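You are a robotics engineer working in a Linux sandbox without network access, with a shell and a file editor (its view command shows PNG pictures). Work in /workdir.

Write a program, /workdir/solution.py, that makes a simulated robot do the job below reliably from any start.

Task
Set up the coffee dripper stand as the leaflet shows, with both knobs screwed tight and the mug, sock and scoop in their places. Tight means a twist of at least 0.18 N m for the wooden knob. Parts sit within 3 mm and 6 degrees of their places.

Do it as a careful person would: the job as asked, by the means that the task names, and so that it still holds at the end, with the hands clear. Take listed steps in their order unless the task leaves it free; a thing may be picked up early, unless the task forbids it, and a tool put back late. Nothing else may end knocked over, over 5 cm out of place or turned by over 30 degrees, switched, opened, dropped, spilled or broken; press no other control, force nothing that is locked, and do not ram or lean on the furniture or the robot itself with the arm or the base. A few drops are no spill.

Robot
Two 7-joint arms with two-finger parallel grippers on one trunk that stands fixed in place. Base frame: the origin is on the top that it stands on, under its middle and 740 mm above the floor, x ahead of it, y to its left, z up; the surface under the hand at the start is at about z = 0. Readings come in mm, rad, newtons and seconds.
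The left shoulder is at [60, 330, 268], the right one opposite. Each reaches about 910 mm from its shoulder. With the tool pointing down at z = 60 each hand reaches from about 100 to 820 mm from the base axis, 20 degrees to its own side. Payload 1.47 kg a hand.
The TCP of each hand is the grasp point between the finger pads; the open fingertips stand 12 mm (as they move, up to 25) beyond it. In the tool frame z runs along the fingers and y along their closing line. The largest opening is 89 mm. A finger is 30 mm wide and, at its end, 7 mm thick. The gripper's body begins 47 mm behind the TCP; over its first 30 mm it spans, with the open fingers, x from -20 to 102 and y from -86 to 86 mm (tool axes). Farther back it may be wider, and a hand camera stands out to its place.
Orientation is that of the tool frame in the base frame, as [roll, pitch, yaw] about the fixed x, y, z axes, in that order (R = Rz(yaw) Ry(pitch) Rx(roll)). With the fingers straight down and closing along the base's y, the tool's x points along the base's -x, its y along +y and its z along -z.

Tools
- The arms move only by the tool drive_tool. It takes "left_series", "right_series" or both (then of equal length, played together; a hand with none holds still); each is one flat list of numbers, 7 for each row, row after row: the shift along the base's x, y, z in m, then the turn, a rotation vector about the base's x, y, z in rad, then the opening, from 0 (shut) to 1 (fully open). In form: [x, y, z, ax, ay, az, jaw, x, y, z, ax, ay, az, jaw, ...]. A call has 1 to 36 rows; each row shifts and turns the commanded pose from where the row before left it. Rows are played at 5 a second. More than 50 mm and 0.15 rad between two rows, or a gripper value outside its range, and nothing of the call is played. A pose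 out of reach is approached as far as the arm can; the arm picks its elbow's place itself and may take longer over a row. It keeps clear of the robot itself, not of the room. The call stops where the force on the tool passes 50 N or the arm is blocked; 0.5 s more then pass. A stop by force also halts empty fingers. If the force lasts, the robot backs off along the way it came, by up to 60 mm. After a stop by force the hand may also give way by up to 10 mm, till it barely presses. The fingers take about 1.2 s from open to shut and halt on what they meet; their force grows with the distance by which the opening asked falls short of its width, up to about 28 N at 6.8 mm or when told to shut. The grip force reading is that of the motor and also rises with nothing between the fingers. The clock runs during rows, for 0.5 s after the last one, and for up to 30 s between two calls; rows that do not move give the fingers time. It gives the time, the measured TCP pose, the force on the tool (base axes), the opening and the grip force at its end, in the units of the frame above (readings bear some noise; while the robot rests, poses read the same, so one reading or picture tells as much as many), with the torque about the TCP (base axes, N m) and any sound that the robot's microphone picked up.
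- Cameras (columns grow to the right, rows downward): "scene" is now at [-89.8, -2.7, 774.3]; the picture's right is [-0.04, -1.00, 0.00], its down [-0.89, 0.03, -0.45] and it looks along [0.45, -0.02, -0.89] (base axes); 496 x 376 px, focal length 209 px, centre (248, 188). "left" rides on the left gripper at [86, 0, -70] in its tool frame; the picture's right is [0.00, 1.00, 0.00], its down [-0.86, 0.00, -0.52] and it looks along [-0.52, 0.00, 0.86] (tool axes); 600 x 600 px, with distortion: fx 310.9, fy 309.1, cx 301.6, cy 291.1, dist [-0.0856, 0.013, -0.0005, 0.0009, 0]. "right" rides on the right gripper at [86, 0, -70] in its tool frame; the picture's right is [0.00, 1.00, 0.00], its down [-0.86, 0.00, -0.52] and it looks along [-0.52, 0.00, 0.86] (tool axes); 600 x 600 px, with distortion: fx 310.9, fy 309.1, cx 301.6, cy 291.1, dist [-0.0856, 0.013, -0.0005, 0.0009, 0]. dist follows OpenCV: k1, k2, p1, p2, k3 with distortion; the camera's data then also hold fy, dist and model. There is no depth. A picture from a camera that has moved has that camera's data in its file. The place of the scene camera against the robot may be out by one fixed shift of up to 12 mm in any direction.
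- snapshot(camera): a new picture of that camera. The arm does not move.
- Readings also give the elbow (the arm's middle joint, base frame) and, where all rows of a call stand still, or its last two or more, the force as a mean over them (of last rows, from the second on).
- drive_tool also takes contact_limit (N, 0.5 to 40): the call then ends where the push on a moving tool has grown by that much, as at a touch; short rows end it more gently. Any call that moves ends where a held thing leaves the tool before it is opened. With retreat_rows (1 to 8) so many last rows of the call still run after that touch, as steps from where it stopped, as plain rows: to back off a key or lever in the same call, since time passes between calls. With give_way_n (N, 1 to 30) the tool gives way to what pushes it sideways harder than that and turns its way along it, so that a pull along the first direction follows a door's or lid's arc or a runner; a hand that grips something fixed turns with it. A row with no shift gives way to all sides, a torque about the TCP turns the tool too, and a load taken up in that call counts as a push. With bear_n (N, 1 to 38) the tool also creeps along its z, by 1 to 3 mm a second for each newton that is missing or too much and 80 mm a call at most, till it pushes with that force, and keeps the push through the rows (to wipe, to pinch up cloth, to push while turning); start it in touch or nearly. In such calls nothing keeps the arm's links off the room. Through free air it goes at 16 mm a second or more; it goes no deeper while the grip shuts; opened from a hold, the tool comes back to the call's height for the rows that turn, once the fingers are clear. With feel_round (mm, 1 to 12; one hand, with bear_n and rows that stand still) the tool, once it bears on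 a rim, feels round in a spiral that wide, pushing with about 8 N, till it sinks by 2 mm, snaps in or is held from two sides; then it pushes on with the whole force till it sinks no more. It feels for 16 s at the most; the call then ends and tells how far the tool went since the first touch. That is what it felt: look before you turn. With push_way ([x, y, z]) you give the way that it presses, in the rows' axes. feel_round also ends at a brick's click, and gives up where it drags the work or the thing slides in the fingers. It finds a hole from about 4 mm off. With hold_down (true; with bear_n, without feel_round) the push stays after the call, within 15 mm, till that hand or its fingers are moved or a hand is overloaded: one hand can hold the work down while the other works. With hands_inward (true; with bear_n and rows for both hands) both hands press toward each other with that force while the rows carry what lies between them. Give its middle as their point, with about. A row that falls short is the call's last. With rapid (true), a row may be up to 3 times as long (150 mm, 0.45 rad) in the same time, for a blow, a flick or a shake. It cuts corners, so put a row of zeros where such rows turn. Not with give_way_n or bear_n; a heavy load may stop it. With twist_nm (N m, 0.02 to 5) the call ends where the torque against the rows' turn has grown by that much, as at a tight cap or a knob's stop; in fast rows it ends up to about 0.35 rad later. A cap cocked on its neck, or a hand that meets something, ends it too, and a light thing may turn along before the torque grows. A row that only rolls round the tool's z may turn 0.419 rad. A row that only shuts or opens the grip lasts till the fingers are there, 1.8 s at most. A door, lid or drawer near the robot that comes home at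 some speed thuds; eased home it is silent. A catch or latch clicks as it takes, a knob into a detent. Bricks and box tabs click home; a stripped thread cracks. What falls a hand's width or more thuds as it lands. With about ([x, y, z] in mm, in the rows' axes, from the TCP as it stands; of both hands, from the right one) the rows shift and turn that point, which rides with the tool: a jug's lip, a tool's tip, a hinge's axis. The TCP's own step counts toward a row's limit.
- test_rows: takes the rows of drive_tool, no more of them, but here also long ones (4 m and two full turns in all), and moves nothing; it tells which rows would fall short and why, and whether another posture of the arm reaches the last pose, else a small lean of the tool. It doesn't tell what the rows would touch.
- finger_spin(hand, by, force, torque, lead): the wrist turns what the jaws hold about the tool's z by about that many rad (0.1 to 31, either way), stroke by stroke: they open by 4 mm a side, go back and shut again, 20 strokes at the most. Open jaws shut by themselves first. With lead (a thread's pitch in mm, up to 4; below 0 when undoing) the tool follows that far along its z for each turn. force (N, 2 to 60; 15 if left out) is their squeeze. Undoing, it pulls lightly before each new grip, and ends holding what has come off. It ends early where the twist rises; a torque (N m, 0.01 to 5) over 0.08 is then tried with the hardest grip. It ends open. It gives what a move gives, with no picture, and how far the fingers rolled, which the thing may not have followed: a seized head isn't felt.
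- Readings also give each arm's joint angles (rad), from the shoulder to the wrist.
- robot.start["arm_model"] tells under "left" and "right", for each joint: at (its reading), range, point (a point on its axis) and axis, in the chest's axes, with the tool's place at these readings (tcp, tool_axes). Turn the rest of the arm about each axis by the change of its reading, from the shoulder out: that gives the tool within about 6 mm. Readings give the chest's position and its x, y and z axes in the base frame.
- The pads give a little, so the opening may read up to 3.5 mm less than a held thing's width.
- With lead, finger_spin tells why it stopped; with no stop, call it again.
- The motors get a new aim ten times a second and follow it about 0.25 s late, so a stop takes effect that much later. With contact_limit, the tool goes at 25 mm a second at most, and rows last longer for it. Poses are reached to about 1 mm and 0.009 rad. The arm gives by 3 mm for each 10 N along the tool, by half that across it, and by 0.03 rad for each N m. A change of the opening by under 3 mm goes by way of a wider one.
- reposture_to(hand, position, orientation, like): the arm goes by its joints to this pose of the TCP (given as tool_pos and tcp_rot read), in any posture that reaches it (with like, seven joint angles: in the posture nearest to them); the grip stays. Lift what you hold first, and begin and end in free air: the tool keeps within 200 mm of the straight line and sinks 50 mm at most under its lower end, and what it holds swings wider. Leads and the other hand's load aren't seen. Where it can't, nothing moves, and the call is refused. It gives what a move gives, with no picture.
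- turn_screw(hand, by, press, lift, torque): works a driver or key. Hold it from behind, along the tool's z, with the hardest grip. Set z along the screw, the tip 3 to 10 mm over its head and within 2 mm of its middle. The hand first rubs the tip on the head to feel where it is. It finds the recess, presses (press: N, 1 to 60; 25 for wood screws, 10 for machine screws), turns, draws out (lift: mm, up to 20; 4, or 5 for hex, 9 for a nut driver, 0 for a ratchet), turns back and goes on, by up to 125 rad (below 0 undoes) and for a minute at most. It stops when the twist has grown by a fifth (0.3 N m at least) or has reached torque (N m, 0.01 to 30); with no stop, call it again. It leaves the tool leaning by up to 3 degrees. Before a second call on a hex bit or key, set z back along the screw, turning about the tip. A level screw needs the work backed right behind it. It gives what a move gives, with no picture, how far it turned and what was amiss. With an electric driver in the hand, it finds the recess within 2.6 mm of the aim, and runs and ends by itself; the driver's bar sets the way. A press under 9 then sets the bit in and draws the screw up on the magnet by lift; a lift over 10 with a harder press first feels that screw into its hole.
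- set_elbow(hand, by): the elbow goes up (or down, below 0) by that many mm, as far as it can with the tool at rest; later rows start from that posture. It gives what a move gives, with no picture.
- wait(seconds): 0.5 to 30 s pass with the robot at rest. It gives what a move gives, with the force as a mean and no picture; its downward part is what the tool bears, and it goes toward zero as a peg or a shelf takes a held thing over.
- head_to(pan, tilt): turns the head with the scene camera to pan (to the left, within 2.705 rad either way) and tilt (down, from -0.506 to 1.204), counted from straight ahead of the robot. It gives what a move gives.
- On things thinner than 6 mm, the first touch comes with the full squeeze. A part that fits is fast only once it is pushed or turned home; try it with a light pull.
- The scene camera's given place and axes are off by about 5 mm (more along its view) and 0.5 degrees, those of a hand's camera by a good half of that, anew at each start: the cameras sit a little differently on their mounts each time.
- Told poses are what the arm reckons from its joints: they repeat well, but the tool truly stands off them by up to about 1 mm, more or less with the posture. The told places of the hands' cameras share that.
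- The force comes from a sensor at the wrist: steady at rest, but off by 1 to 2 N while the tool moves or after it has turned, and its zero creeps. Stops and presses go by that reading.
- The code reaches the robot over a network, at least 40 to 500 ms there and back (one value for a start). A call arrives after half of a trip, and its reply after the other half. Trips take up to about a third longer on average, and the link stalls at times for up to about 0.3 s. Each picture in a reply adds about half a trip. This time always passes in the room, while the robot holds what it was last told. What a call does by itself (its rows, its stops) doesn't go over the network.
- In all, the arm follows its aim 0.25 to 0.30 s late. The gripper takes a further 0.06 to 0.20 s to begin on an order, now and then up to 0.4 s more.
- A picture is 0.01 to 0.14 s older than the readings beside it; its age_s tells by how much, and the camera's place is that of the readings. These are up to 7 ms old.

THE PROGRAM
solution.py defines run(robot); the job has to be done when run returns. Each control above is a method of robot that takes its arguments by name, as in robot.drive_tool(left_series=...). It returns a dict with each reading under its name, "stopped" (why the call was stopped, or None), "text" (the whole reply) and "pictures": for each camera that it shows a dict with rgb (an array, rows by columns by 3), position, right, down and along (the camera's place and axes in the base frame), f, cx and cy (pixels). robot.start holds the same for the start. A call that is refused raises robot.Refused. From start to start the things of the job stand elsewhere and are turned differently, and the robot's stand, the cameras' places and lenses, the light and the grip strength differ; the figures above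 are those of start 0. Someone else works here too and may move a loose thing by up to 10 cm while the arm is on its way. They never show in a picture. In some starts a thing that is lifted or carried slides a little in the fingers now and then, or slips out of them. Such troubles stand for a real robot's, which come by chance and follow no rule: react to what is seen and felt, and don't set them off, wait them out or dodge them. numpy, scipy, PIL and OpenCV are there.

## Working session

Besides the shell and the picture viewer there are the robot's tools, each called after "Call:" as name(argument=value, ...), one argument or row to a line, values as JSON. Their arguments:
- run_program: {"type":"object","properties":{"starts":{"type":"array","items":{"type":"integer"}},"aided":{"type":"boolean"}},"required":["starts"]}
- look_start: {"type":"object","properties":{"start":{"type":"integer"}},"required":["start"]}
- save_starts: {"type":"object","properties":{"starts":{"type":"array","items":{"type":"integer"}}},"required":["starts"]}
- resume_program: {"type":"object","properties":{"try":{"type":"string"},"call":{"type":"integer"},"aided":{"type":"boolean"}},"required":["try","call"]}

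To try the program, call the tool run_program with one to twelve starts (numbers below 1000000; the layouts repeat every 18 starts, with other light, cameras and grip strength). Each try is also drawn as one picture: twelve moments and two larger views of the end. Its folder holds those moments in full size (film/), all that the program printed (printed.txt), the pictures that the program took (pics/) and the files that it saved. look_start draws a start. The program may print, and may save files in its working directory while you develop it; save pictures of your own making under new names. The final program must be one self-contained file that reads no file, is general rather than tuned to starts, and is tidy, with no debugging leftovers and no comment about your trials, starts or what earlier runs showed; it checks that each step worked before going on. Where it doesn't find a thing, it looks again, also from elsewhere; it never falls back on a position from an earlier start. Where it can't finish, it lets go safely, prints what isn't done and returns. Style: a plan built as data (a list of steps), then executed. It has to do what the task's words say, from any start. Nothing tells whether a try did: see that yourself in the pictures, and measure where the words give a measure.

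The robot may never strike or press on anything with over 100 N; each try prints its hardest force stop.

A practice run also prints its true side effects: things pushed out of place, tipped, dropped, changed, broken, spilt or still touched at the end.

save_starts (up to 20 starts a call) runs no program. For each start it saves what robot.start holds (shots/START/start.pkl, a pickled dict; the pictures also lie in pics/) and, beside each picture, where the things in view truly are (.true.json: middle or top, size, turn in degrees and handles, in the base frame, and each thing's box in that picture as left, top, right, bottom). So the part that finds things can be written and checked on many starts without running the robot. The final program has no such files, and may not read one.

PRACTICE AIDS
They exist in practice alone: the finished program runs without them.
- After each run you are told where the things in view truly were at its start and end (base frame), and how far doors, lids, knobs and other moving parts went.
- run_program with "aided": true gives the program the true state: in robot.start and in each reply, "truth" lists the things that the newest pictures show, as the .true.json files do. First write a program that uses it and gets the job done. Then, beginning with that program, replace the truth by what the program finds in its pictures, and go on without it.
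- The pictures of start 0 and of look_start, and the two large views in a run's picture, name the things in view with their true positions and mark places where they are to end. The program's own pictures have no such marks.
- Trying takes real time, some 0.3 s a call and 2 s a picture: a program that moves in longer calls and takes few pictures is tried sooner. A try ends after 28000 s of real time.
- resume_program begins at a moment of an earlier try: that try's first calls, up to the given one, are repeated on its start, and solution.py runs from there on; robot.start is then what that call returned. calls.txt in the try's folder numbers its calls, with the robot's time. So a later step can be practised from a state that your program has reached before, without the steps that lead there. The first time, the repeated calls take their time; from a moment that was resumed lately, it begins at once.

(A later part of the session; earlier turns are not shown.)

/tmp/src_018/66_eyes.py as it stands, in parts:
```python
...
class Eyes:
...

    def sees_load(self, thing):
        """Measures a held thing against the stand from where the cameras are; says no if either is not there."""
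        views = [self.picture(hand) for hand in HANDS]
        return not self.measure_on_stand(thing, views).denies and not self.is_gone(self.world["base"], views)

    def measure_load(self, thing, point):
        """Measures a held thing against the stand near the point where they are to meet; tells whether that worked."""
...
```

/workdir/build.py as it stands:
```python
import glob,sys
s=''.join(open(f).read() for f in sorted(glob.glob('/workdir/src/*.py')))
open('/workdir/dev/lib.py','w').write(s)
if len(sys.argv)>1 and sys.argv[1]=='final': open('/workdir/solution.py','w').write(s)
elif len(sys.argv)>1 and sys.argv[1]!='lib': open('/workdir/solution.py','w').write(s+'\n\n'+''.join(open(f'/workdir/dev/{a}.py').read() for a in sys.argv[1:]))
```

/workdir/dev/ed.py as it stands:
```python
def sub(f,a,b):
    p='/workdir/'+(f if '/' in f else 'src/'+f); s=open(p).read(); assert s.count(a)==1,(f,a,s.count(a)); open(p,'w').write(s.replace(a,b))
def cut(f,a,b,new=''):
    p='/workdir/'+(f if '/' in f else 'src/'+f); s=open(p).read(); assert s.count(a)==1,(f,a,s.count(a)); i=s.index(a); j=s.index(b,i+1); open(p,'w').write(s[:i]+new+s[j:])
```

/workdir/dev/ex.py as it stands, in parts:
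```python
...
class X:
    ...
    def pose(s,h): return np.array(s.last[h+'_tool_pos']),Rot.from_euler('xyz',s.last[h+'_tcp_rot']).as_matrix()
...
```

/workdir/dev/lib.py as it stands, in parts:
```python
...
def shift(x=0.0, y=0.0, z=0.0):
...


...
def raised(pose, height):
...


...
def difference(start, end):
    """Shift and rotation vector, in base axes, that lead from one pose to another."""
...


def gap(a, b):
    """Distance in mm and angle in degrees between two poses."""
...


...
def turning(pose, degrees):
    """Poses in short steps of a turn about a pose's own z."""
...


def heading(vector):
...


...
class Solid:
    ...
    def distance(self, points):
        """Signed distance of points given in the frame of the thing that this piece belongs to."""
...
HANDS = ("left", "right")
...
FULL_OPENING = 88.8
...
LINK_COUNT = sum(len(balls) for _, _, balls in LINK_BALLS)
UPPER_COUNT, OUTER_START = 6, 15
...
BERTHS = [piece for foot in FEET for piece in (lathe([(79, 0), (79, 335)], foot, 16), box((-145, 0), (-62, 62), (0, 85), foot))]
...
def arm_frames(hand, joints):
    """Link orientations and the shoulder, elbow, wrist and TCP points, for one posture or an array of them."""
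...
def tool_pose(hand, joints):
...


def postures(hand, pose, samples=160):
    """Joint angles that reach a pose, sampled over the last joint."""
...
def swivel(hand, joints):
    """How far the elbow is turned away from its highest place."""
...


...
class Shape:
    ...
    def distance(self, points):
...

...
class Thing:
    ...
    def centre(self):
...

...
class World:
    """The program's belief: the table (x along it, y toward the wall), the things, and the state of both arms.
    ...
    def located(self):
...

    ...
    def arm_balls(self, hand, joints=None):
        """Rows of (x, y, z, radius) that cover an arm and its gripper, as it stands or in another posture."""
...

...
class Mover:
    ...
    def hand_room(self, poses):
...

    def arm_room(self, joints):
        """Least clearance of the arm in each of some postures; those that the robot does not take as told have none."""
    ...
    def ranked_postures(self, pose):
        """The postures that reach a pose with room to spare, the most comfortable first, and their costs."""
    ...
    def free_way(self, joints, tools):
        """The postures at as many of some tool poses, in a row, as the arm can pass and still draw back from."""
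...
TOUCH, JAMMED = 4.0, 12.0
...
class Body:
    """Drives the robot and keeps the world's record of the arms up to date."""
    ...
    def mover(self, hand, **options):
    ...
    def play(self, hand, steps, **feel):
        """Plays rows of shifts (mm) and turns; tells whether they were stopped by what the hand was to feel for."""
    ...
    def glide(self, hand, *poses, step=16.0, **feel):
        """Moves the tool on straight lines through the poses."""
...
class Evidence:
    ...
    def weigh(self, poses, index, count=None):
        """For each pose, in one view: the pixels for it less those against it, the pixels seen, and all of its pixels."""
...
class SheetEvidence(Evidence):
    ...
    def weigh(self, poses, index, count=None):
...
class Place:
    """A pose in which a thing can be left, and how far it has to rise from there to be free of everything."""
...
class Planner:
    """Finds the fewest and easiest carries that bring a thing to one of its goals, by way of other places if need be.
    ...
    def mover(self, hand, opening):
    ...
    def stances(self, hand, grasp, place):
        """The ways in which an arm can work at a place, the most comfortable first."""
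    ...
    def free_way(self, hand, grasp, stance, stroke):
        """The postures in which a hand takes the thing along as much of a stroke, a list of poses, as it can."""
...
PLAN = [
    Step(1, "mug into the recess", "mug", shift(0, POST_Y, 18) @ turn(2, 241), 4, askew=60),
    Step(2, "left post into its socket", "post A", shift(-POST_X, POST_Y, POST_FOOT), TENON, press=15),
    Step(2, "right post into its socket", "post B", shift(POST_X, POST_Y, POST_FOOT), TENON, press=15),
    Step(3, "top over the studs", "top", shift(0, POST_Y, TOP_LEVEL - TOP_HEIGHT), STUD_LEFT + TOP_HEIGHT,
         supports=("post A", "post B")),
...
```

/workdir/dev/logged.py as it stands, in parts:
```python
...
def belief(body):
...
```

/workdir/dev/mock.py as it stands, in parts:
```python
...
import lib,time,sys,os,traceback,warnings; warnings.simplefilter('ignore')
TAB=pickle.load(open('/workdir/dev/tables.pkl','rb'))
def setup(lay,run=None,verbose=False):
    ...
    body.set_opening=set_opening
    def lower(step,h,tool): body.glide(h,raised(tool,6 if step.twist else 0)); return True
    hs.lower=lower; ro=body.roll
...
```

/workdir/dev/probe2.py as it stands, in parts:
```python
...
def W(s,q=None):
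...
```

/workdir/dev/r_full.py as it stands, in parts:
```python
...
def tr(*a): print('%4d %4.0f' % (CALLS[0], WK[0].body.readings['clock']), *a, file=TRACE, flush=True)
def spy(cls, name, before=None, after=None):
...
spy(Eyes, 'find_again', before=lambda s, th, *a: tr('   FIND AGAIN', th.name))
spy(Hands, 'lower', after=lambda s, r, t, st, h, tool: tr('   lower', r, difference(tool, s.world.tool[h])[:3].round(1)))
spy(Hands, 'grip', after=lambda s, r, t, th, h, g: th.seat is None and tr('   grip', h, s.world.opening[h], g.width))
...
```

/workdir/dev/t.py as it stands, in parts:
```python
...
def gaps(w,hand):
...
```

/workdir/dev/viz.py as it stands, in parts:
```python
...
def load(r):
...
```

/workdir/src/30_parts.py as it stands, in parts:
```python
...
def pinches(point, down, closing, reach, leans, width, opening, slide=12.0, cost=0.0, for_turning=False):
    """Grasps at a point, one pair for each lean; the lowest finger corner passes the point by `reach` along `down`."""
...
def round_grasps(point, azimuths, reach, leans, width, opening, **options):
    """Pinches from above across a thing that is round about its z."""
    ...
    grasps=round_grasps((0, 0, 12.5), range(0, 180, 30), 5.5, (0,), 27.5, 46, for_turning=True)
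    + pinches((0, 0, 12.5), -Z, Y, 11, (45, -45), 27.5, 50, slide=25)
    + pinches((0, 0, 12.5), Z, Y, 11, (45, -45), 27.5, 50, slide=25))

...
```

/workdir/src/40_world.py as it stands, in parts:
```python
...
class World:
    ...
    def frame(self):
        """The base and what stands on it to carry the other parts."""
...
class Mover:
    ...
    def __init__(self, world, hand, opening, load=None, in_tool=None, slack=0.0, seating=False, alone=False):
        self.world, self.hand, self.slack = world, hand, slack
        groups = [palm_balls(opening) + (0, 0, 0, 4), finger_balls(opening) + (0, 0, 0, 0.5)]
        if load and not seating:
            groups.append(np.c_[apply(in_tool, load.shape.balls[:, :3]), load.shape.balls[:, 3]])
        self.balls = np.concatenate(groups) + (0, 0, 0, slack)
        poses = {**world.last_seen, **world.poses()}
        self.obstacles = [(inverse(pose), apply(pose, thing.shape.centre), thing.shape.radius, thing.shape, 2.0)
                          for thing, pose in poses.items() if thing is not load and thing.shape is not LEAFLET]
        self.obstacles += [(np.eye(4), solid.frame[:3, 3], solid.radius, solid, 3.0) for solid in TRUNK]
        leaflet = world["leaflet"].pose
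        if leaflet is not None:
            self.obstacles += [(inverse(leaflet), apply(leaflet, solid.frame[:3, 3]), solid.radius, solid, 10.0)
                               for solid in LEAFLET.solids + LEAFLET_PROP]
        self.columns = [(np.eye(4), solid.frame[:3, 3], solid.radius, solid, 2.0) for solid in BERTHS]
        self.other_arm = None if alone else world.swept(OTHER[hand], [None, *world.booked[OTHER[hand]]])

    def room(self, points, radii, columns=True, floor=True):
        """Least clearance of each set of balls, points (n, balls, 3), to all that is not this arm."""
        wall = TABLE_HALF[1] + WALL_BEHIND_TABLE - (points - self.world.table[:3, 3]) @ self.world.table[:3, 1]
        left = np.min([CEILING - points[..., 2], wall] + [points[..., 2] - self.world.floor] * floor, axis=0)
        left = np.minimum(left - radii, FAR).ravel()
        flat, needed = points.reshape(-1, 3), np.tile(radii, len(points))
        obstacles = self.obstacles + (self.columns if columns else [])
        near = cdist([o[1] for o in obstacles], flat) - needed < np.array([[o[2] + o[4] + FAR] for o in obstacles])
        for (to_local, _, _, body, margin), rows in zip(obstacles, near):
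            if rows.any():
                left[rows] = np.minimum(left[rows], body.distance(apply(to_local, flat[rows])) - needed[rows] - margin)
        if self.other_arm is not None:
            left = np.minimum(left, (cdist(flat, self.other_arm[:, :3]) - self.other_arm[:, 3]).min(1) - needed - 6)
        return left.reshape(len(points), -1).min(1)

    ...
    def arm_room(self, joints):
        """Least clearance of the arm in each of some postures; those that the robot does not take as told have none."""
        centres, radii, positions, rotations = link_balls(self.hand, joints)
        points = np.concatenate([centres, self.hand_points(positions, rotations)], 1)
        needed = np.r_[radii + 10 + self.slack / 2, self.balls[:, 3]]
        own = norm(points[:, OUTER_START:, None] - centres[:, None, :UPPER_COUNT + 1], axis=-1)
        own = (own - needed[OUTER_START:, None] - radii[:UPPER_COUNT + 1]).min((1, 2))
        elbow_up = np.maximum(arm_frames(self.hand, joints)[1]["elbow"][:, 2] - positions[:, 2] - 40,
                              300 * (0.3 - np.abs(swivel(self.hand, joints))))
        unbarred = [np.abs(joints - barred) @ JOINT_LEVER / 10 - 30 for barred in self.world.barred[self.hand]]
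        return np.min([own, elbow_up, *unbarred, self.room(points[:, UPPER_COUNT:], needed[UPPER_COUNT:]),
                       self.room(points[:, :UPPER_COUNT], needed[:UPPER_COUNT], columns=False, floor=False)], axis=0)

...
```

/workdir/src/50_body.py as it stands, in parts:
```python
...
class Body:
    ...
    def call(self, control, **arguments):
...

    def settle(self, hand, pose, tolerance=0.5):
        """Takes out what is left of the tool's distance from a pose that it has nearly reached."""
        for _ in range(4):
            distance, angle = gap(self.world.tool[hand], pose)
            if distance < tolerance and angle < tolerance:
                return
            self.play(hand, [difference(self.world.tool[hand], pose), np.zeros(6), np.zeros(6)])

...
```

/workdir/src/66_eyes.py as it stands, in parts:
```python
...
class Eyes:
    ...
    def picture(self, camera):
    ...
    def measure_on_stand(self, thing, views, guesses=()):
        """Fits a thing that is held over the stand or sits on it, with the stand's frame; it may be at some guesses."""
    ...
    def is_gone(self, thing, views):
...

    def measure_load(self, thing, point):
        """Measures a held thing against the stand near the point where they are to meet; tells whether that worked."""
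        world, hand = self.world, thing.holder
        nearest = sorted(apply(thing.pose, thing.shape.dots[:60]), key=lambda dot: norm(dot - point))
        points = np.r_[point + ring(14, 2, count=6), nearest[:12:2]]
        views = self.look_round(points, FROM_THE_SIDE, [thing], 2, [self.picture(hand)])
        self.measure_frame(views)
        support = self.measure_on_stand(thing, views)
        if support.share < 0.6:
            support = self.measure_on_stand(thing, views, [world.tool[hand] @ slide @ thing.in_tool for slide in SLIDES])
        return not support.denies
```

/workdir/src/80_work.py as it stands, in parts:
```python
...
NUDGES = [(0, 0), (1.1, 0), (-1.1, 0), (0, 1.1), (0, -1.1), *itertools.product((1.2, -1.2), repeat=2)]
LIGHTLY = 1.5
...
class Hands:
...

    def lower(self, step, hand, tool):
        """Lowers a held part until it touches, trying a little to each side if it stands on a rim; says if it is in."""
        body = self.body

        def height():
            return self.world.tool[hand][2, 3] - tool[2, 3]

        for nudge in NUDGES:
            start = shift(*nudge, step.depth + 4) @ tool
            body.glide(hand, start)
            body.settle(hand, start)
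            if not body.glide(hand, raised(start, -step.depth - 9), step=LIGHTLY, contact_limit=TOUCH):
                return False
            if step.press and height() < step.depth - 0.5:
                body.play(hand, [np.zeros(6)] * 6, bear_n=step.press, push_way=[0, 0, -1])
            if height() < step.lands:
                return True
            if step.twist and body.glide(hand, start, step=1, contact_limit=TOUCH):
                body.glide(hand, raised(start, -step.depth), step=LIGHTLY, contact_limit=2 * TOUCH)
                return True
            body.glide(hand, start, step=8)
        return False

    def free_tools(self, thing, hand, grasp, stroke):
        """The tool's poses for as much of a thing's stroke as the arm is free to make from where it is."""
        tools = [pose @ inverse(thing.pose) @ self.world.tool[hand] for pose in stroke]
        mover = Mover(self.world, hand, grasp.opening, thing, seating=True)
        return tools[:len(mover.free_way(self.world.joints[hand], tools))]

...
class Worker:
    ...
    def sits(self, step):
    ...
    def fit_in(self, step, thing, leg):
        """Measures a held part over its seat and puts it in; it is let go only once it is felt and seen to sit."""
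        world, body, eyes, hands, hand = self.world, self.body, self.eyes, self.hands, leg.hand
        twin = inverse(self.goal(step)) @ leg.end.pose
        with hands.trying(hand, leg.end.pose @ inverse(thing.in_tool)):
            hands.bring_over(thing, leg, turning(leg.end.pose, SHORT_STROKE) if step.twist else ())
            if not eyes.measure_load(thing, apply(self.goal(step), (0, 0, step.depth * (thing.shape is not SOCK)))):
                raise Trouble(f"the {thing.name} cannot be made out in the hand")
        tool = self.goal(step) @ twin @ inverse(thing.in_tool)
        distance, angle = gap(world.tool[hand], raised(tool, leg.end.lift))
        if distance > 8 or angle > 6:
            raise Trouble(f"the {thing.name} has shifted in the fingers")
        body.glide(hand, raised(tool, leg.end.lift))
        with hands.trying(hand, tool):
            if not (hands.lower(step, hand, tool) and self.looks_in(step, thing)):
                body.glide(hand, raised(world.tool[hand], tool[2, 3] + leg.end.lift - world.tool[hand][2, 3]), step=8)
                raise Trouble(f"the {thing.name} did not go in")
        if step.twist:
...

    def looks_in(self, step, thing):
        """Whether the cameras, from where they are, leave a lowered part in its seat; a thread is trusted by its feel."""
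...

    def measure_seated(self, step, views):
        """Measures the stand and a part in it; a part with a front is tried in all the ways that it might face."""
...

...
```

```bash
cd /workdir; grep -n -B8 -A6 "0.28/76" runs/018_start135/trace.txt | cut -c1-200; sed -n 325,334p runs/018_start135/calls.txt | cut -c1-200; cat dev/r_probe.py | head -30
```

```text
114- 301  542    loose knob A 1 0.67/84 belief [550.3  43.9  12.5] -0/0 true [551.0, 43.0, 13.0] 53/0
115- 301  542   leg knob A ('left', True, np.float64(4.5)) cpu 0
116- 306  553    still knob A True [0.8 0. ] belief [551.1  43.8  12.5] -0/0 true [551.0, 43.0, 13.0] 53/0
117- 309  557    still knob A True [0.7 0. ] belief [551.3  44.4  12.5] 0/0 true [551.0, 43.0, 13.0] 53/0
118- 310  559    grip left 27.8 27.5
119- 322  584    on stand knob A 3 0.59/143 [ 0.6 23.9  1.3 -0.1] belief [441.8  78.2 257.4] -160/1 true [441.0, 79.0, 257.0] -107/0
120- 322  584    on stand knob A 3 0.59/143 [ 0.6 23.9  1.4 -0.1] belief [441.8  78.3 257.4] -160/1 true [441.0, 79.0, 257.0] -107/0
121- 327  597    lower True [ 0.5 -0.1  6. ]
122: 329  597    on stand knob A 2 0.28/76 [ 0.4  6.   0.1 -0.1] belief [441.5  78.6 239.5] -160/0 true [441.0, 79.0, 240.0] -107/0
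123- 330  600   TROUBLE the knob A did not go in
124- 330  600 == left knob screwed tight
125- 330  600   leg knob A ('left', True, np.float64(3.7)) cpu 0
126- 337  614    on stand knob A 3 0.78/89 [ 3.  24.1  0.3 59.9] belief [438.9  78.9 257.6] -100/0 true [440.0, 78.0, 258.0] -47/1
127- 363  648    lower False [ 0.7 -1.4 12.4]
128- 364  649   TROUBLE the knob A did not go in
325 594.3 s drive_tool
326 595.6 s drive_tool
327 597.1 s drive_tool
328 597.3 s snapshot
329 597.7 s snapshot
330 600.2 s drive_tool
331 602.6 s reposture_to
332 606.5 s reposture_to
333 606.7 s snapshot
334 611.6 s reposture_to
import pickle,re
def run(robot):
    np.set_printoptions(precision=2,suppress=True)
    w=World(); body=Body(robot,w); w.table=shift(271,193)@turn(2,45); w.floor=130
    w['leaflet'].pose=on_table(282,536,47)
    rnd=np.random.default_rng(0); out=[]
    def test(hand,poses):
        rows=[np.r_[difference(a,b)*[.001,.001,.001,1,1,1],body.jaw[hand]] for a,b in zip([w.tool[hand]]+poses,poses)]
        try: r=robot.test_rows(**{hand+'_series':np.ravel(rows).tolist()})
        except robot.Refused as e: return
        out.append(dict(hand=hand,poses=[w.tool[hand]]+poses,text=r['text'],joints=dict(w.joints),opening=dict(w.opening)))
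    for n in range(70):
        hand=HANDS[n%2]
        body.set_opening(hand,rnd.choice([10,35,60,88]))
        body.park(OTHER[hand],lambda j:rnd.random()*5)
        for _ in range(200):
            T=shift(rnd.uniform(-150,280),rnd.uniform(-450,450),rnd.uniform(170,260))@pointing_down(rnd.uniform(0,360))@turn(0,rnd.normal(0,20))@turn(1,rnd.normal(0,25))
            q,c=body.mover(hand,slack=18).ranked_postures(T)
            if len(q) and c[0]<2: break
        try: body.travel([(0,hand,q[0])])
        except Trouble as e: print(n,e); continue
        T=w.tool[hand]
        for k in range(26):
            A=shift(z=rnd.uniform(-T[2,3]+15,60))@T
            targets=[(60,330),(60,-330),(0,0),(-30,330),(-30,-330),(-100,0),(60,0)]
            d=[norm(np.array(t)-T[:2,3]) for t in targets]
            t=np.array(targets[np.argsort(d)[rnd.integers(3)]])+rnd.normal(0,45,2)
            v=np.r_[t-T[:2,3],rnd.normal(0,20)]
            if k>=20: v=np.r_[arm_frames(OTHER[hand],w.joints[OTHER[hand]])[1][rnd.choice(['elbow','wrist','tcp'])]-A[:3,3]]+rnd.normal(0,50,3)
            v=unit(v)*min(norm(v)+30,480); m=int(norm(v)/15)+1
```

```bash
cd /workdir; cat > dev/r_probe.py <<'E'
def run(robot):
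    w=World(); body=Body(robot,w); h='left'; body.jaw[h]=0; body.jaw['right']=w.opening['right']/FULL_OPENING
    z0=w.tool[h][2,3]
    def say(tag):
        r=robot.snapshot(camera='right')
        print(tag,'dz %.2f'%(w.tool[h][2,3]-z0),body.readings[h+'_force'],[(t['name'][-4:],t['centre'],t['tilt']) for t in r.get('truth') or [] if t['name'] in('dripper post','dripper top','wooden knob') and t['centre'][2]>60])
    say('start')
    s=body.glide(h,raised(w.tool[h],6),step=1,contact_limit=TOUCH); say('pull 4N %s'%s)
    body.play(h,[np.zeros(6)]*3); say('rest')
    for k in range(8):
        body.play(h,[np.r_[0,0,.8,0,0,0],np.zeros(6),np.zeros(6),np.zeros(6)]); say('up')
E
python3 build.py r_probe
```

```text
(no output)
```

Call:
resume_program(
  try="018_start135",
  call=329,
  aided=true,
)

```text
start 135: the program ran to its end; ended at 617 s after 21 calls; force stops 0; side effects: ch knob1 is still touched; picture: runs/022_start135/film.png
truly, at the start (base frame, mm): dripper base middle [376.0, 59.0, 11.0], turned -160.0 degrees; dripper post middle [199.0, 8.0, 10.0], turned 44.0 degrees; dripper post middle [151.0, -41.0, 10.0], turned 38.0 degrees; dripper top middle [459.0, 276.0, 7.0], turned 147.0 degrees; enamel mug middle [335.0, -204.0, 33.0], turned 51.0 degrees; cotton coffee sock middle [80.0, -129.0, 60.0], turned -1.0 degrees; coffee scoop middle [746.0, 316.0, 8.0], turned -3.0 degrees; wooden knob middle [574.0, 396.0, 13.0], turned 25.0 degrees; wooden knob middle [551.0, 43.0, 13.0], turned 53.0 degrees; scoop block middle [698.0, 251.0, 13.0], turned 40.0 degrees; clay beaker middle [80.0, -100.0, 46.0], turned 7.0 degrees; leaflet middle [354.0, 568.0, 133.0], turned 34.0 degrees
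truly, at the end (base frame, mm): dripper base middle [376.0, 59.0, 11.0], turned -160.0 degrees; dripper post middle [441.0, 78.0, 130.0], turned 21.0 degrees; dripper post middle [314.0, 32.0, 118.0], turned 20.0 degrees; dripper top middle [377.0, 56.0, 221.0], turned -159.0 degrees; enamel mug middle [379.0, 66.0, 51.0], turned 81.0 degrees; cotton coffee sock middle [80.0, -129.0, 60.0], turned -1.0 degrees; coffee scoop middle [746.0, 316.0, 8.0], turned -3.0 degrees; wooden knob middle [574.0, 396.0, 13.0], turned 25.0 degrees; wooden knob middle [441.0, 79.0, 252.0], turned -107.0 degrees; clay beaker middle [80.0, -100.0, 46.0], turned 7.0 degrees; scoop block middle [698.0, 251.0, 13.0], turned 40.0 degrees
start dz 0.00 [0.2, -0.1, 0.3] [('post', [441.0, 78.0, 118.0], 0), ('post', [314.0, 32.0, 118.0], 0), (' top', [377.0, 55.0, 214.0], 0), ('knob', [441.0, 79.0, 240.0], 0)]
pull 4N False dz 6.20 [0.4, 0.2, -1.2] [('post', [441.0, 78.0, 124.0], 0), ('post', [314.0, 32.0, 118.0], 0), (' top', [377.0, 55.0, 218.0], 3), ('knob', [441.0, 79.0, 246.0], 0)]
rest dz 6.10 [0.2, -0.2, -1.4] [('post', [441.0, 78.0, 124.0], 0), ('post', [314.0, 32.0, 118.0], 0), (' top', [377.0, 55.0, 217.0], 3), ('knob', [441.0, 79.0, 245.0], 0)]
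up dz 6.70 [0.4, -0.2, -1.5] [('post', [441.0, 78.0, 125.0], 0), ('post', [314.0, 32.0, 118.0], 0), (' top', [377.0, 55.0, 218.0], 3), ('knob', [441.0, 79.0, 246.0], 0)]
up dz 7.00 [0.2, -0.1, -1.2] [('post', [441.0, 78.0, 125.0], 0), ('post', [314.0, 32.0, 118.0], 0), (' top', [377.0, 55.0, 218.0], 3), ('knob', [441.0, 79.0, 247.0], 0)]
up dz 8.20 [0.3, 0.0, -1.2] [('post', [441.0, 78.0, 126.0], 0), ('post', [314.0, 32.0, 118.0], 0), (' top', [377.0, 55.0, 219.0], 4), ('knob', [441.0, 79.0, 248.0], 0)]
up dz 9.00 [0.1, -0.2, -1.4] [('post', [441.0, 78.0, 127.0], 0), ('post', [314.0, 32.0, 118.0], 0), (' top', [377.0, 55.0, 219.0], 4), ('knob', [441.0, 79.0, 248.0], 0)]
up dz 10.00 [0.0, -0.3, -1.4] [('post', [441.0, 78.0, 128.0], 0), ('post', [314.0, 32.0, 118.0], 0), (' top', [377.0, 56.0, 220.0], 4), ('knob', [441.0, 79.0, 249.0], 0)]
up dz 10.40 [0.2, -0.3, -1.6] [('post', [441.0, 78.0, 129.0], 0), ('post', [314.0, 32.0, 118.0], 0), (' top', [377.0, 56.0, 220.0], 4), ('knob', [441.0, 79.0, 250.0], 0)]
up dz 11.70 [0.1, -0.1, -1.3] [('post', [441.0, 78.0, 130.0], 0), ('post', [314.0, 32.0, 118.0], 0), (' top', [377.0, 56.0, 221.0], 5), ('knob', [441.0, 79.0, 251.0], 0)]
up dz 12.10 [0.4, -0.1, -1.3] [('post', [441.0, 78.0, 130.0], 0), ('post', [314.0, 32.0, 118.0], 0), (' top', [377.0, 56.0, 221.0], 5), ('knob', [441.0, 79.0, 252.0], 0)]
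```

```bash
cd /workdir; python3 - <<'E'
import pickle,glob,numpy as np
for f in sorted(glob.glob('runs/018_*/belief.pkl')):
    B=pickle.load(open(f,'rb')); out=[]; last=None
    for k in sorted(B):
        b=B[k]
        if 'lower' in b['stack'] and k+1 in B:
            held=[(n,t[1]) for n,t in b['things'].items() if t[1]]
            if not held or 'knob' not in held[0][0]: continue
            h=held[0][1]; s=B[k+1]['state']
            if last!=k-1: out.append('\n   %d %s pre %.1f |'%(k,held[0][0],b['state'][h+'_force'][2]))
            out.append('%s z%.1f F%.1f;'%(b['stack'][1][:3],s[h+'_tool_pos'][2],s[h+'_force'][2])); last=k
    print(f[9:17],' '.join(out)[:900])
E
```

```text
start126 
   293 knob A pre -0.7 | gli z264.2 F-0.7; set z264.0 F-0.6; set z265.0 F-0.4; set z263.8 F-0.8; set z264.8 F-0.5; gli z258.7 F0.6; 
   422 knob B pre -0.7 | gli z263.2 F-0.7; set z264.2 F-0.7; set z264.2 F-0.6; set z263.0 F-0.5; set z263.7 F-0.5; gli z258.0 F0.3;
start127 
   347 knob A pre -0.2 | gli z265.3 F-0.1; set z264.0 F-0.3; set z265.3 F0.2; set z264.9 F0.0; gli z258.7 F0.5; 
   444 knob B pre -0.3 | gli z263.4 F0.1; set z263.2 F-0.1; set z263.3 F0.0; set z264.1 F-0.2; set z262.9 F-0.1; gli z258.3 F0.5;
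start128 
   287 knob B pre -0.6 | gli z264.2 F-0.5; set z264.2 F-0.3; gli z258.5 F0.1; 
   389 knob A pre 0.1 | gli z264.6 F0.1; set z264.2 F0.3; set z265.2 F0.1; set z265.3 F0.0; set z264.1 F0.1; gli z258.2 F0.5;
start129 
   212 knob A pre 0.0 | gli z264.1 F0.0; set z263.9 F0.1; set z263.8 F0.0; set z263.8 F0.2; gli z257.6 F0.1; 
   307 knob B pre 0.2 | gli z263.5 F0.3; set z263.7 F0.3; set z263.5 F0.2; set z263.3 F0.2; gli z257.7 F0.4;
start130 
   205 knob A pre -0.5 | gli z264.9 F-0.6; set z263.8 F-0.6; set z263.7 F-0.3; set z263.6 F-0.5; gli z259.9 F0.0; gli z264.1 F-0.1; gli z264.3 F0.0; set z263.4 F-0.1; set z264.1 F-0.1; gli z258.5 F0.3; 
   320 knob B pre -0.7 | gli z265.1 F-0.5; set z265.3 F-0.5; set z265.1 F-0.5; gli z258.3 F0.4;
start131 
   229 knob A pre 0.1 | gli z264.9 F0.1; set z265.8 F0.1; set z265.6 F0.2; gli z258.1 F0.2; 
   337 knob B pre -0.1 | gli z264.1 F-0.1; set z264.3 F-0.2; gli z259.1 F0.4;
start132 
   305 knob A pre 0.5 | gli z264.8 F0.4; set z266.2 F0.1; set z264.8 F0.4; set z264.8 F0.6; set z265.7 F0.5; gli z258.3 F0.5; 
   406 knob B pre 0.5 | gli z266.2 F0.5; set z266.2 F0.3; set z266.2 F0.4; set z264.7 F0.3; set z267.0 F0.3; gli z258.7 F0.2;
start133 
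   242 knob A pre -0.6 | gli z265.5 F-0.2; set z264.6 F-0.4; set z265.2 F-0.2; set z264.9 F-0.2; gli z258.7 F0.4; 
   351 knob B pre -0.2 | gli z264.3 F0.4; set z263.1 F-0.3; set z263.0 F-0.5; set z264.2 F-0.4; set z264.1 F-0.4; gli z258.1 F0.5;
start134 
   222 knob A pre 0.1 | gli z265.4 F-0.2; set z265.4 F0.1; set z265.2 F-0.2; set z265.3 F-0.2; gli z258.8 F0.4; 
   323 knob B pre 0.3 | gli z266.4 F-0.5; set z266.3 F-0.2; set z266.1 F0.1; set z266.1 F-0.2; set z265.8 F-0.1; gli z259.2 F0.3;
start135 
   323 knob A pre 0.1 | gli z266.1 F-0.3; set z265.6 F-0.5; set z266.0 F-0.4; gli z260.0 F0.6; 
   338 knob A pre -1.8 | gli z274.6 F11.1; set z268.8 F16.0; set z267.6 F16.5; set z266.7 F16.5; gli z264.5 F-1.4; gli z266.7 F-1.4; gli z267.4 F-1.5; set z266.1 F-1.6; set z266.6 F-1.4; gli z263.3 F0.1; gli z266.6 F-1.6; gli z267.3 F-1.9; set z266.5 F-1.7; gli z263.1 F0.3; gli z266.6 F-1.6; gli z267.8 F0.0; set z266.5 F-0.2; gli z265.1 F0.3; gli z267.7 F-0.3; gli z266.1 F-0.2; set z267.0 F-0.2; set z267.0 F-0.3; set z266.7 F-0.4; gli z265.2 F0.7; gli z267.2 F-0.5;
start136 
   285 knob A pre -0.1 | gli z266.0 F-0.1; set z265.7 F-0.3; set z266.7 F-0.4; set z266.8 F-0.4; set z265.6 F-0.3; gli z259.0 F0.4; 
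   378 knob B pre 0.9 | gli z263.5 F1.3; gli z256.6 F0.4;
start137 
   361 knob A pre 0.6 | gli z264.5 F0.7; set z266.0 F0.7; set z264.6 F0.6; set z264.6 F0.6; gli z258.3 F0.3; 
   462 knob B pre 0.4 | gli z264.3 F0.1; gli z258.4 F0.7;
```

```bash
cd /workdir; cat > /tmp/e3.py <<'E'
import sys; sys.path.insert(0,'/workdir/dev')
from ed import *
f='80_work.py'
cut(f,'    def lower(self, step, hand, tool):','    def free_tools','''    def lower(self, step, hand, tool, looks_in):
        """Lowers a held part until it is felt and seen to be in, trying a little to each side if it stands on a rim."""
        body = self.body

        def height():
            return self.world.tool[hand][2, 3] - tool[2, 3]

        for nudge in NUDGES:
            start = shift(*nudge, step.depth + 4) @ tool
            body.glide(hand, start)
            body.settle(hand, start)
            weight = body.weigh(hand) if step.twist else 0.0
            if not body.glide(hand, raised(start, -step.depth - 9), step=LIGHTLY, contact_limit=TOUCH):
                return False
            if step.press and height() < step.depth - 0.5:
                body.play(hand, [np.zeros(6)] * 6, bear_n=step.press, push_way=[0, 0, -1])
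            landed = height() < step.lands
            if landed and looks_in() or step.twist and self.has_caught(hand, weight):
                return True
            if landed:
                return False
            body.glide(hand, start, step=8)
        return False

    def has_caught(self, hand, weight):
        """Whether a knob has caught its thread: lifted a little, it then carries its post, and is lowered again."""
        self.body.glide(hand, raised(self.world.tool[hand], 4))
        if self.body.weigh(hand) < weight + 0.75:
            return False
        self.body.glide(hand, raised(self.world.tool[hand], -9), step=LIGHTLY, contact_limit=2 * TOUCH)
        return True

''')
sub('50_body.py','''    def settle(self''','''    def weigh(self, hand):
        """What the tool bears at rest, in N."""
        return -self.call("wait", seconds=1)[hand + "_force"][2]

    def settle(self''')
cut(f,'    def looks_in(self, step, thing):','    def measure_seated')
sub(f,'''            if not (hands.lower(step, hand, tool) and self.looks_in(step, thing)):
''','''            if not hands.lower(step, hand, tool, lambda: eyes.sees_load(thing) and self.sits(step)):
''')
sub('66_eyes.py','''    def measure_load(self''','''    def sees_load(self, thing):
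        """Measures a held thing against the stand from where the cameras are; says no if either is not there."""
        views = [self.picture(hand) for hand in HANDS]
        return not self.measure_on_stand(thing, views).denies and not self.is_gone(self.world["base"], views)

    def measure_load(self''')
sub('dev/r_full.py','''after=lambda s, r, t, st, h, tool: tr('   lower', r, difference(tool, s.world.tool[h])[:3].round(1)))''','''before=lambda s, st, h, tool, f: AIM.__setitem__(slice(None), [tool]), after=lambda s, r, t, st, h, tool, f: (AIM.clear(), tr('   lower', r, difference(tool, s.world.tool[h])[:3].round(1))))
AIM = []
spy(Body, 'glide', after=lambda s, r, t, h, *p, **f: AIM and f.get('contact_limit') and tr('    touch', r, difference(AIM[0], s.world.tool[h])[:3].round(1)))
spy(Hands, 'has_caught', after=lambda s, r, t, h, w: tr('   CAUGHT', r, w, s.body.readings[h + '_force']))
spy(Body, 'edge_toward', before=lambda s, h, j: tr('   EDGE', h), after=lambda s, r, t, h, j: tr('   edged', r, np.round(gap(s.world.tool[h], tool_pose(h, j)))))
spy(Eyes, 'find_leaflet', after=lambda s, r, t, v: tr('   leaflet', len(v), s.world['leaflet'].pose is not None and (s.world['leaflet'].centre.round(), heading(s.world['leaflet'].pose[:3, 0]).round()), [(t['centre'], t['yaw']) for l in LOG for t in l['truth'] or [] if t['name'] == 'leaflet'][:1]))''')
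sub('dev/mock.py','def lower(step,h,tool):','def lower(step,h,tool,f):')
E
python3 /tmp/e3.py && python3 build.py lib && cd dev && export OMP_NUM_THREADS=1 OPENBLAS_NUM_THREADS=1 && (timeout 560 python3 mock.py 4 2 12 > /tmp/m1.txt 2>&1 & timeout 560 python3 mock.py 14 15 7 > /tmp/m2.txt 2>&1; wait; cat /tmp/m1.txt /tmp/m2.txt)
```

```text
4  base:4/1s mug:r/10h/4s post A:l/11h/7s post B:r/10h/4s top:l/9h/2s knob A:ls/12h/8s knob B:ls/9h/5s sock:l/14h/6s scoop:l(0 75)(0 21)/33h/17s | sim 601 cpu 61
2  base:(35 50)6/25s mug:l/13h/6s post A:l/12h/10s post B:l/10h/4s top:l/9h/4s knob A:ls/14h/8s knob B:ls/15h/5s sock:l/16h/5s scoop:l(0 120)(0 38)/23h/21s | sim 657 cpu 91
12  base:7/1s mug:r/8h/4s post A:l/13h/7s post B:l/12h/3s top:l/9h/2s knob A:lls/14h/10s1['the left arm cannot get there with the knob A'] knob B:rs/19h/26s sock:l/12h/5s scoop:l(0 135)(0 22)/21h/13s | sim 636 cpu 76
14 ['block'] base:4/1s mug:r/13h/6s post B:r/8h/10s post A:l/10h/3s top:l/13h/6s knob A:rs/15h/28s knob B:/15h/20s14['no way was found to carry the knob B'] FAIL right knob screwed tight: out of attempts <module>>carry_out>persist | sim 364 cpu 78
15  base:6/2s mug:r/13h/5s post A:l/10h/6s post B:l/8h/16s top:r/15h/4s knob A:rs/13h/9s knob B:/14h/16s14['no way was found to carry the knob B'] FAIL right knob screwed tight: out of attempts <module>>carry_out>persist | sim 364 cpu 63
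7  base:(0 125)7/20s mug:r/6h/12s post B:l/14h/7s post A:l/14h/11s top:l/13h/4s knob A:rs/10h/21s knob B:ls/14h/4s sock:l/17h/4s scoop:l(0 150)(0 27)/32h/14s | sim 702 cpu 101
```

```bash
cd /workdir/dev; export OMP_NUM_THREADS=1 OPENBLAS_NUM_THREADS=1; (DBG=1 timeout 560 python3 mock.py 14 > /tmp/m1.txt 2>&1; cp ../pics/m.png /tmp/m14.png) & (sleep 20; DBG=1 timeout 560 python3 mock.py 15 > /tmp/m2.txt 2>&1); wait; cat /tmp/m1.txt /tmp/m2.txt | cut -c1-200; python3 - <<'E'
from data import *
for lay in (14,15):
    w,q=pickle.load(open(f'/tmp/fail{lay}.pkl','rb'))
    print(lay,[(t.name,t.centre.round()) for t in w.located()], heading(w['base'].pose[:3,0]))
E
```

```text
('there is no free way for the arm',) carry_out > persist > <lambda> > advance > carry > fit_in > bring_over > take_stance > reach > travel
14 ['block'] base:4/1s mug:r/13h/4s post B:r/8h/6s post A:l/10h/2s top:l/13h/5s knob A:rs/15h/31s knob B:/15h/22s14['no way was found to carry the knob B'] FAIL right knob screwed tight: out of attemp
('there is no free way for the arm',) carry_out > persist > <lambda> > advance > carry > fit_in > measure_load > look_round > look > travel
15  base:6/2s mug:r/13h/5s post A:l/10h/9s post B:l/8h/16s top:r/15h/5s knob A:rs/13h/11s knob B:/14h/18s14['no way was found to carry the knob B'] FAIL right knob screwed tight: out of attempts <modu
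14 [('leaflet', array([-329.,  198.,  132.])), ('base', array([186., 206.,  11.])), ('top', array([182., 204., 214.])), ('post B', array([149., 263., 118.])), ('post A', array([215., 144., 118.])), ('mug', array([193., 204.,  51.])), ('beaker', array([ 222., -221.,   46.])), ('sock', array([ 246., -205.,   60.])), ('scoop', array([  3., 526.,   9.])), ('knob A', array([-74., 208.,  37.])), ('knob B', array([ -5., 209.,  12.]))] 119.0
15 [('leaflet', array([-236.,   27.,  132.])), ('base', array([140., 102.,  11.])), ('top', array([-110.,  227.,    7.])), ('post A', array([141.,  34., 118.])), ('post B', array([129., 169., 163.])), ('mug', array([145.,  97.,  51.])), ('beaker', array([ 389., -219.,   46.])), ('sock', array([ 559., -156.,   16.])), ('block', array([  0., 396.,  13.])), ('scoop', array([207., 278.,   9.])), ('knob A', array([295., 222.,  12.])), ('knob B', array([ 98., 438.,  12.]))] 95.0
```

```bash
cd /workdir; ls runs/021_* runs/020_* runs/019_*; ls -t dev | head -12; ls -t /tmp/*.py | head
```

```text
runs/019_start0:
calls.txt
film
film.png
pics
printed.txt
solution.py

runs/020_start0:
calls.txt
film
film.png
pics
printed.txt
solution.py

runs/021_start0:
calls.txt
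film
film.png
pics
printed.txt
probe.pkl
solution.py
lib.py
mock.py
r_full.py
r_probe.py
leaf2.py
leaf.py
t2.py
replay.py
lows2.py
probe4.py
probe3.py
probe2.py
/tmp/e3.py
/tmp/e2.py
/tmp/e1.py
/tmp/prof.py
/tmp/a.py
```

```bash
cd /workdir/dev; cat probe4.py; sed -n 1,40p probe2.py; ls probe*
```

```text
from probe2 import *
im=np.full((900,1400,3),255,np.uint8); 
for s in S:
    if s['why']=='ok' or s['row']<3: continue
    w=W(s); g=gaps(w,s['hand'])[0]
    if not g[1].startswith('col'): continue
    h=HANDS[int(g[1][3:])//3]; b=w.arm_balls(s['hand'])[UPPER_COUNT:]
    b=b[b[:,2]<360]
    d=norm(b[:,:2]-SHOULDER[h][:2],axis=1)-b[:,3]; i=d.argmin()
    part=0 if i+UPPER_COUNT<LINK_COUNT else 1 if i+UPPER_COUNT<LINK_COUNT+22 else 2
    col=[(0,0,0),(255,0,0),(0,0,255)][part]; th=-1 if 'body' in s['why'] else 1
    cv2.circle(im,(int((d[i]-30)*8),int(850-b[i,2]*2)),4,col,th)
    v=unit(b[i,:2]-SHOULDER[h][:2])*d[i]
    if b[i,2]<150: cv2.circle(im,(int(1050-v[1]*3*SIDE[h]),int(450-v[0]*3)),4,col,th)
for r in range(40,110,10): cv2.line(im,((r-30)*8,0),((r-30)*8,900),(200,200,200)); cv2.putText(im,str(r),((r-30)*8,890),0,.5,0)
for z in range(0,400,50): cv2.putText(im,str(z),(0,850-2*z),0,.5,0)
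for r in (53,70,80,90): cv2.circle(im,(1050,450),r*3,(200,200,200))
tile([im],1)
from data import *
from t import gaps
import collections
S=pickle.load(open('/tmp/probeS.pkl','rb'))
def W(s,q=None):
    w=World(); w.joints={s['hand']:s['q'] if q is None else q,OTHER[s['hand']]:s['other']}; w.opening=s['opening']; return w
if __name__=='__main__':
  G=collections.defaultdict(list)
  for s in S:
    if s['why']=='ok': continue
    g=gaps(W(s),s['hand'])[0]
    part='link' if g[2]<LINK_COUNT else 'palm' if g[2]<LINK_COUNT+22 else 'finger'
    G[s['why'][15:],g[1].rstrip('0123456789') if 'other' in g[1] else g[1] if 'trunk' in g[1] else 'col%d'%(int(g[1][3:])%3),part].append(g[0])
  for k in sorted(G): print(k,len(G[k]),np.percentile(G[k],[0,10,50,90,100]))
probe1.py
probe2.py
probe3.py
probe4.py
```

```bash
cd /workdir/dev; cat probe1.py | head -40; python3 - <<'E'
from probe2 import *
# for each sample: least (distance to the column's axis - radius), per ball group, for balls under z=335+r
rows=[]
for s in S:
    if s.get('row',9)<3 and s['why']!='ok': continue
    w=W(s); b=w.arm_balls(s['hand']); r={}
    d=np.min([np.min([so.distance(b[:,:3]) for so in BERTHS[2*k:2*k+2]],0) for k in (0,1)],0)-b[:,3]
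    rows.append((s['why'],d[UPPER_COUNT:12].min(),d[12:LINK_COUNT].min(),d[LINK_COUNT:].min(), gaps(w,s['hand'])[0][1]))
ok=np.array([r[1:4] for r in rows if r[0]=='ok']); bad=np.array([r[1:4] for r in rows if r[0]!='ok' and r[4].startswith('col')])
print(len(ok),len(bad))
for k,n in enumerate(('fore','wrist','hand')):
    print(n,'ok lowest',np.sort(ok[:,k])[:12]); m=bad.argmin(1)==k; print('   bad',m.sum(),np.sort(bad[m,k])[::-1][:25])
E
```

```text
from data import *
import re,collections
P=pickle.load(open('/workdir/runs/021_start0/probe.pkl','rb'))
C=collections.Counter(); S=[]; FREE=[]
for p in P:
    m=re.search(r'\(row (\d+): (.*?); short by ([\d.]+) mm and ([\d.]+)',p['text'])
    h=p['hand']
    if not m: C['ok']+=1; row=len(p['poses']); why='ok'
    else: row,why,short=int(m[1]),m[2],float(m[3]); C[re.sub(r'[\d, ]+',' ',why)]+=1
    if why!='ok' and 'meet' not in why: continue
    poses=p['poses'][1:row]
    if m:
        a,b=p['poses'][row-1],p['poses'][row]; d=gap(a,b)[0]
        poses=poses+[between(a,b,max(0,1-short/d))]
    q=follow(h,p['joints'][h],poses)
    if q is None: C['nofollow']+=1; continue
    S.append(dict(hand=h,why=why,q=q[-1],way=q,other=p['joints'][OTHER[h]],opening=p['opening'],row=row,pose=poses[-1]))
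print(C); pickle.dump(S,open('/tmp/probeS.pkl','wb'))
211 302
fore ok lowest [102.81 127.14 127.29 134.18 134.2  134.2  134.2  134.23 134.26 134.28 134.28 134.41]
   bad 0 []
wrist ok lowest [-25.43  -8.87  -8.25  -2.07  -1.25   1.5    3.22   4.53  10.36  13.34  17.69  19.88]
   bad 15 [  4.78  -7.05  -8.44 -14.89 -16.55 -18.07 -19.41 -20.57 -21.78 -22.86 -23.77 -24.8  -29.83 -36.88 -38.13]
hand ok lowest [-15.78 -10.86  -6.55  14.29  26.21  33.64  46.18  48.06  51.1   54.95  56.45  58.41]
   bad 287 [ 7.11  5.65  2.71  1.96  1.95  1.59  1.14  0.7   0.48 -0.33 -0.38 -0.79 -0.94 -1.06 -1.28 -1.41 -1.55 -1.65 -1.76 -1.89 -1.96 -2.42 -2.79 -2.83 -3.16]
```

```bash
cd /workdir; cat > /tmp/e4.py <<'E'
import sys; sys.path.insert(0,'/workdir/dev')
from ed import *
f='40_world.py'
sub(f,'''        self.columns = [(np.eye(4), solid.frame[:3, 3], solid.radius, solid, 2.0) for solid in BERTHS]
''','')
sub(f,'''    def room(self, points, radii, columns=True, floor=True):
        """Least clearance of each set of balls, points (n, balls, 3), to all that is not this arm."""''','''    def room(self, points, radii, berth=2.0, floor=True):
        """Least clearance of each set of balls, points (n, balls, 3), to all that is not this arm.

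        berth is the margin to the berths round the columns.
        """''')
sub(f,'''        obstacles = self.obstacles + (self.columns if columns else [])''','''        obstacles = self.obstacles + [(np.eye(4), solid.frame[:3, 3], solid.radius, solid, berth) for solid in BERTHS]''')
sub(f,'''        return np.min([own, elbow_up, *unbarred, self.room(points[:, UPPER_COUNT:], needed[UPPER_COUNT:]),
                       self.room(points[:, :UPPER_COUNT], needed[:UPPER_COUNT], columns=False, floor=False)], axis=0)''','''        upper, lower, hand = slice(UPPER_COUNT), slice(UPPER_COUNT, LINK_COUNT), slice(LINK_COUNT, None)
        return np.min([own, elbow_up, *unbarred, self.room(points[:, upper], needed[upper], -np.inf, floor=False),
                       self.room(points[:, lower], needed[lower], -14.0), self.room(points[:, hand], needed[hand])], axis=0)''')
sub('30_parts.py','''    + pinches((0, 0, 12.5), -Z, Y, 11, (45, -45), 27.5, 50, slide=25)
''','''    + round_grasps((0, 0, 12.5), range(0, 180, 30), 9, (18, -18), 27.5, 46, cost=1.5)
    + round_grasps((0, 0, 12.5), range(0, 180, 45), 11, (45, -45), 27.5, 50, slide=25, cost=2)
''')
E
python3 /tmp/e4.py && python3 build.py lib && cd dev && export OMP_NUM_THREADS=1 OPENBLAS_NUM_THREADS=1 && (timeout 570 python3 mock.py 14 0 1 3 5 6 > /tmp/m1.txt 2>&1 & timeout 570 python3 mock.py 15 8 9 10 11 13 > /tmp/m2.txt 2>&1; wait; cat /tmp/m1.txt /tmp/m2.txt)
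```

```text
14 ['block'] base:4/1s mug:r/13h/6s post B:r/8h/9s post A:l/10h/3s top:l/13h/6s knob A:rs/17h/56s knob B:rssssssssssssss/17h/11s14['no hand can get at the knob B to turn it'] FAIL right knob screwed tight: out of attempts <module>>carry_out>persist | sim 391 cpu 98
0  base:(0 50)6/8s mug:r/10h/11s post A:l/9h/7s post B:l/18h/5s top:r/18h/16s knob A:rs/8h/14s knob B:rs/17h/9s sock:r/10h/5s scoop:l(0 135)(0 49)/26h/14s | sim 647 cpu 96
1  base:(35 50)6/28s mug:r/10h/7s post A:l/12h/13s post B:ll/16h/6s top:l/10h/2s knob A:rs/13h/25s knob B:rs/12h/6s sock:l/16h/5s scoop:l(0 120)(0 60)(0 16)/22h/27s | sim 665 cpu 124
3  base:5/1s mug:l/9h/4s post B:l/10h/6s post A:l/11h/12s top:l/13h/3s knob A:ls/8h/8s knob B:ls/12h/6s sock:rl/25h/8s scoop:r(0 150)(0 107)(0 70)(0 27)/44h/22s | sim 723 cpu 74
5  base:(35 75)4/13s mug:r/8h/5s post A:l/11h/8s post B:l/12h/3s top:r/9h/3s knob A:ls/8h/8s knob B:ls/17h/4s sock:l/15h/13s scoop:l(0 150)(0 91)(0 27)/36h/19s | sim 738 cpu 82
6 ['beaker'] base:7/1s mug:l/12h/5s post B:l/9h/6s post A:l/16h/3s top:l/14h/6s knob A:rs/11h/11s knob B:ls/10h/5s sock:l/15h/6s scoop:l(0 90)/21h/13s | sim 607 cpu 61
15  base:6/2s mug:r/13h/7s post A:l/10h/9s post B:l/8h/19s top:r/15h/5s knob A:rs/13h/12s knob B:ls/12h/7s sock:l/12h/6s scoop:ll(0 135)(0 76)(0 11)/39h/35s | sim 703 cpu 108
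8  base:6/2s mug:l/11h/4s post A:l/9h/6s post B:l/15h/3s top:l/10h/3s knob A:ls/12h/9s knob B:ls/10h/5s sock:l/17h/12s scoop:l(0 150)(0 59)/23h/15s | sim 616 cpu 65
9  base:5/2s mug:l/10h/4s post A:r/9h/9s post B:lr/18h/6s top:l/10h/3s knob A:ls/11h/13s knob B:ls/9h/6s sock:l/14h/5s scoop:l(0 75)/25h/17s | sim 631 cpu 72
```

```bash
cd /workdir/dev; cat /tmp/m1.txt /tmp/m2.txt | tail -4 | cut -c1-260; export OMP_NUM_THREADS=1 OPENBLAS_NUM_THREADS=1; cat > /tmp/d14.py <<'E'
import sys; sys.path.insert(0,'/workdir/dev')
from mock import *
w,m,body,eyes,wk=setup(14)
for st in PLAN[:6]:
    t=w[st.part]; t.seat=st.seat; t.pose=w['base'].pose@st.seat
for name in ('knob A','knob B'):
    k=w[name]; pl=Planner(w,k); print(name,k.centre.round())
    for hand in HANDS:
        g=k.shape.grasps[0]
        for g in k.shape.grasps[:12:3]:
            tool=k.pose@g.pose; mv=pl.mover(hand,g.opening)
            q=postures(hand,tool,120)
            if not len(q): print(hand,'none'); continue
            r=mv.arm_room(q); eu=np.maximum(arm_frames(hand,q)[1]['elbow'][:,2]-tool[2,3]-40,300*(.3-abs(swivel(hand,q))))
            J,C=mv.ranked_postures(tool); S=list(pl.stances(hand,g,Place(k.pose,lift=25)))
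            print(hand,round(heading(tool[:3,0])),len(q),'hand room %.0f'%mv.hand_room([tool])[0],'room max %.0f'%r.max(),'ranked',len(J),C[:1],'stances',len(S),[len(pl.free_way(hand,g,s,turning(k.pose,-200))) for s in S])
E
python3 /tmp/d14.py
```

```text
6 ['beaker'] base:7/1s mug:l/12h/5s post B:l/9h/6s post A:l/16h/3s top:l/14h/6s knob A:rs/11h/11s knob B:ls/10h/5s sock:l/15h/6s scoop:l(0 90)/21h/13s | sim 607 cpu 61
15  base:6/2s mug:r/13h/7s post A:l/10h/9s post B:l/8h/19s top:r/15h/5s knob A:rs/13h/12s knob B:ls/12h/7s sock:l/12h/6s scoop:ll(0 135)(0 76)(0 11)/39h/35s | sim 703 cpu 108
8  base:6/2s mug:l/11h/4s post A:l/9h/6s post B:l/15h/3s top:l/10h/3s knob A:ls/12h/9s knob B:ls/10h/5s sock:l/17h/12s scoop:l(0 150)(0 59)/23h/15s | sim 616 cpu 65
9  base:5/2s mug:l/10h/4s post A:r/9h/9s post B:lr/18h/6s top:l/10h/3s knob A:ls/11h/13s knob B:ls/9h/6s sock:l/14h/5s scoop:l(0 75)/25h/17s | sim 631 cpu 72
knob A [215. 144. 234.]
left -151 185 hand room 6 room max 6 ranked 87 [0.66] stances 5 [12, 10, 8, 19, 17]
left 59 186 hand room 6 room max 6 ranked 88 [0.62] stances 5 [37, 37, 37, 32, 15]
left -61 186 hand room 8 room max 8 ranked 85 [0.62] stances 5 [33, 35, 37, 32, 16]
left 149 181 hand room 6 room max 6 ranked 77 [0.75] stances 4 [2, 5, 8, 10]
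right -151 88 hand room 6 room max 6 ranked 73 [0.82] stances 5 [37, 37, 37, 21, 37]
right 59 95 hand room 6 room max 6 ranked 66 [0.86] stances 5 [26, 33, 30, 25, 10]
right -61 93 hand room 8 room max 8 ranked 69 [0.87] stances 5 [3, 2, 6, 10, 7]
right 149 104 hand room 6 room max 6 ranked 72 [0.81] stances 5 [37, 23, 19, 19, 9]
knob B [149. 263. 234.]
left -151 206 hand room -37 room max -37 ranked 0 [] stances 0 []
left 59 207 hand room -48 room max -48 ranked 0 [] stances 0 []
left -61 212 hand room -18 room max -18 ranked 0 [] stances 0 []
left 149 214 hand room -27 room max -27 ranked 0 [] stances 0 []
right -151 86 hand room -37 room max -37 ranked 0 [] stances 0 []
right 59 86 hand room -48 room max -48 ranked 0 [] stances 0 []
right -61 79 hand room -18 room max -18 ranked 0 [] stances 0 []
right 149 85 hand room -27 room max -27 ranked 0 [] stances 0 []
```

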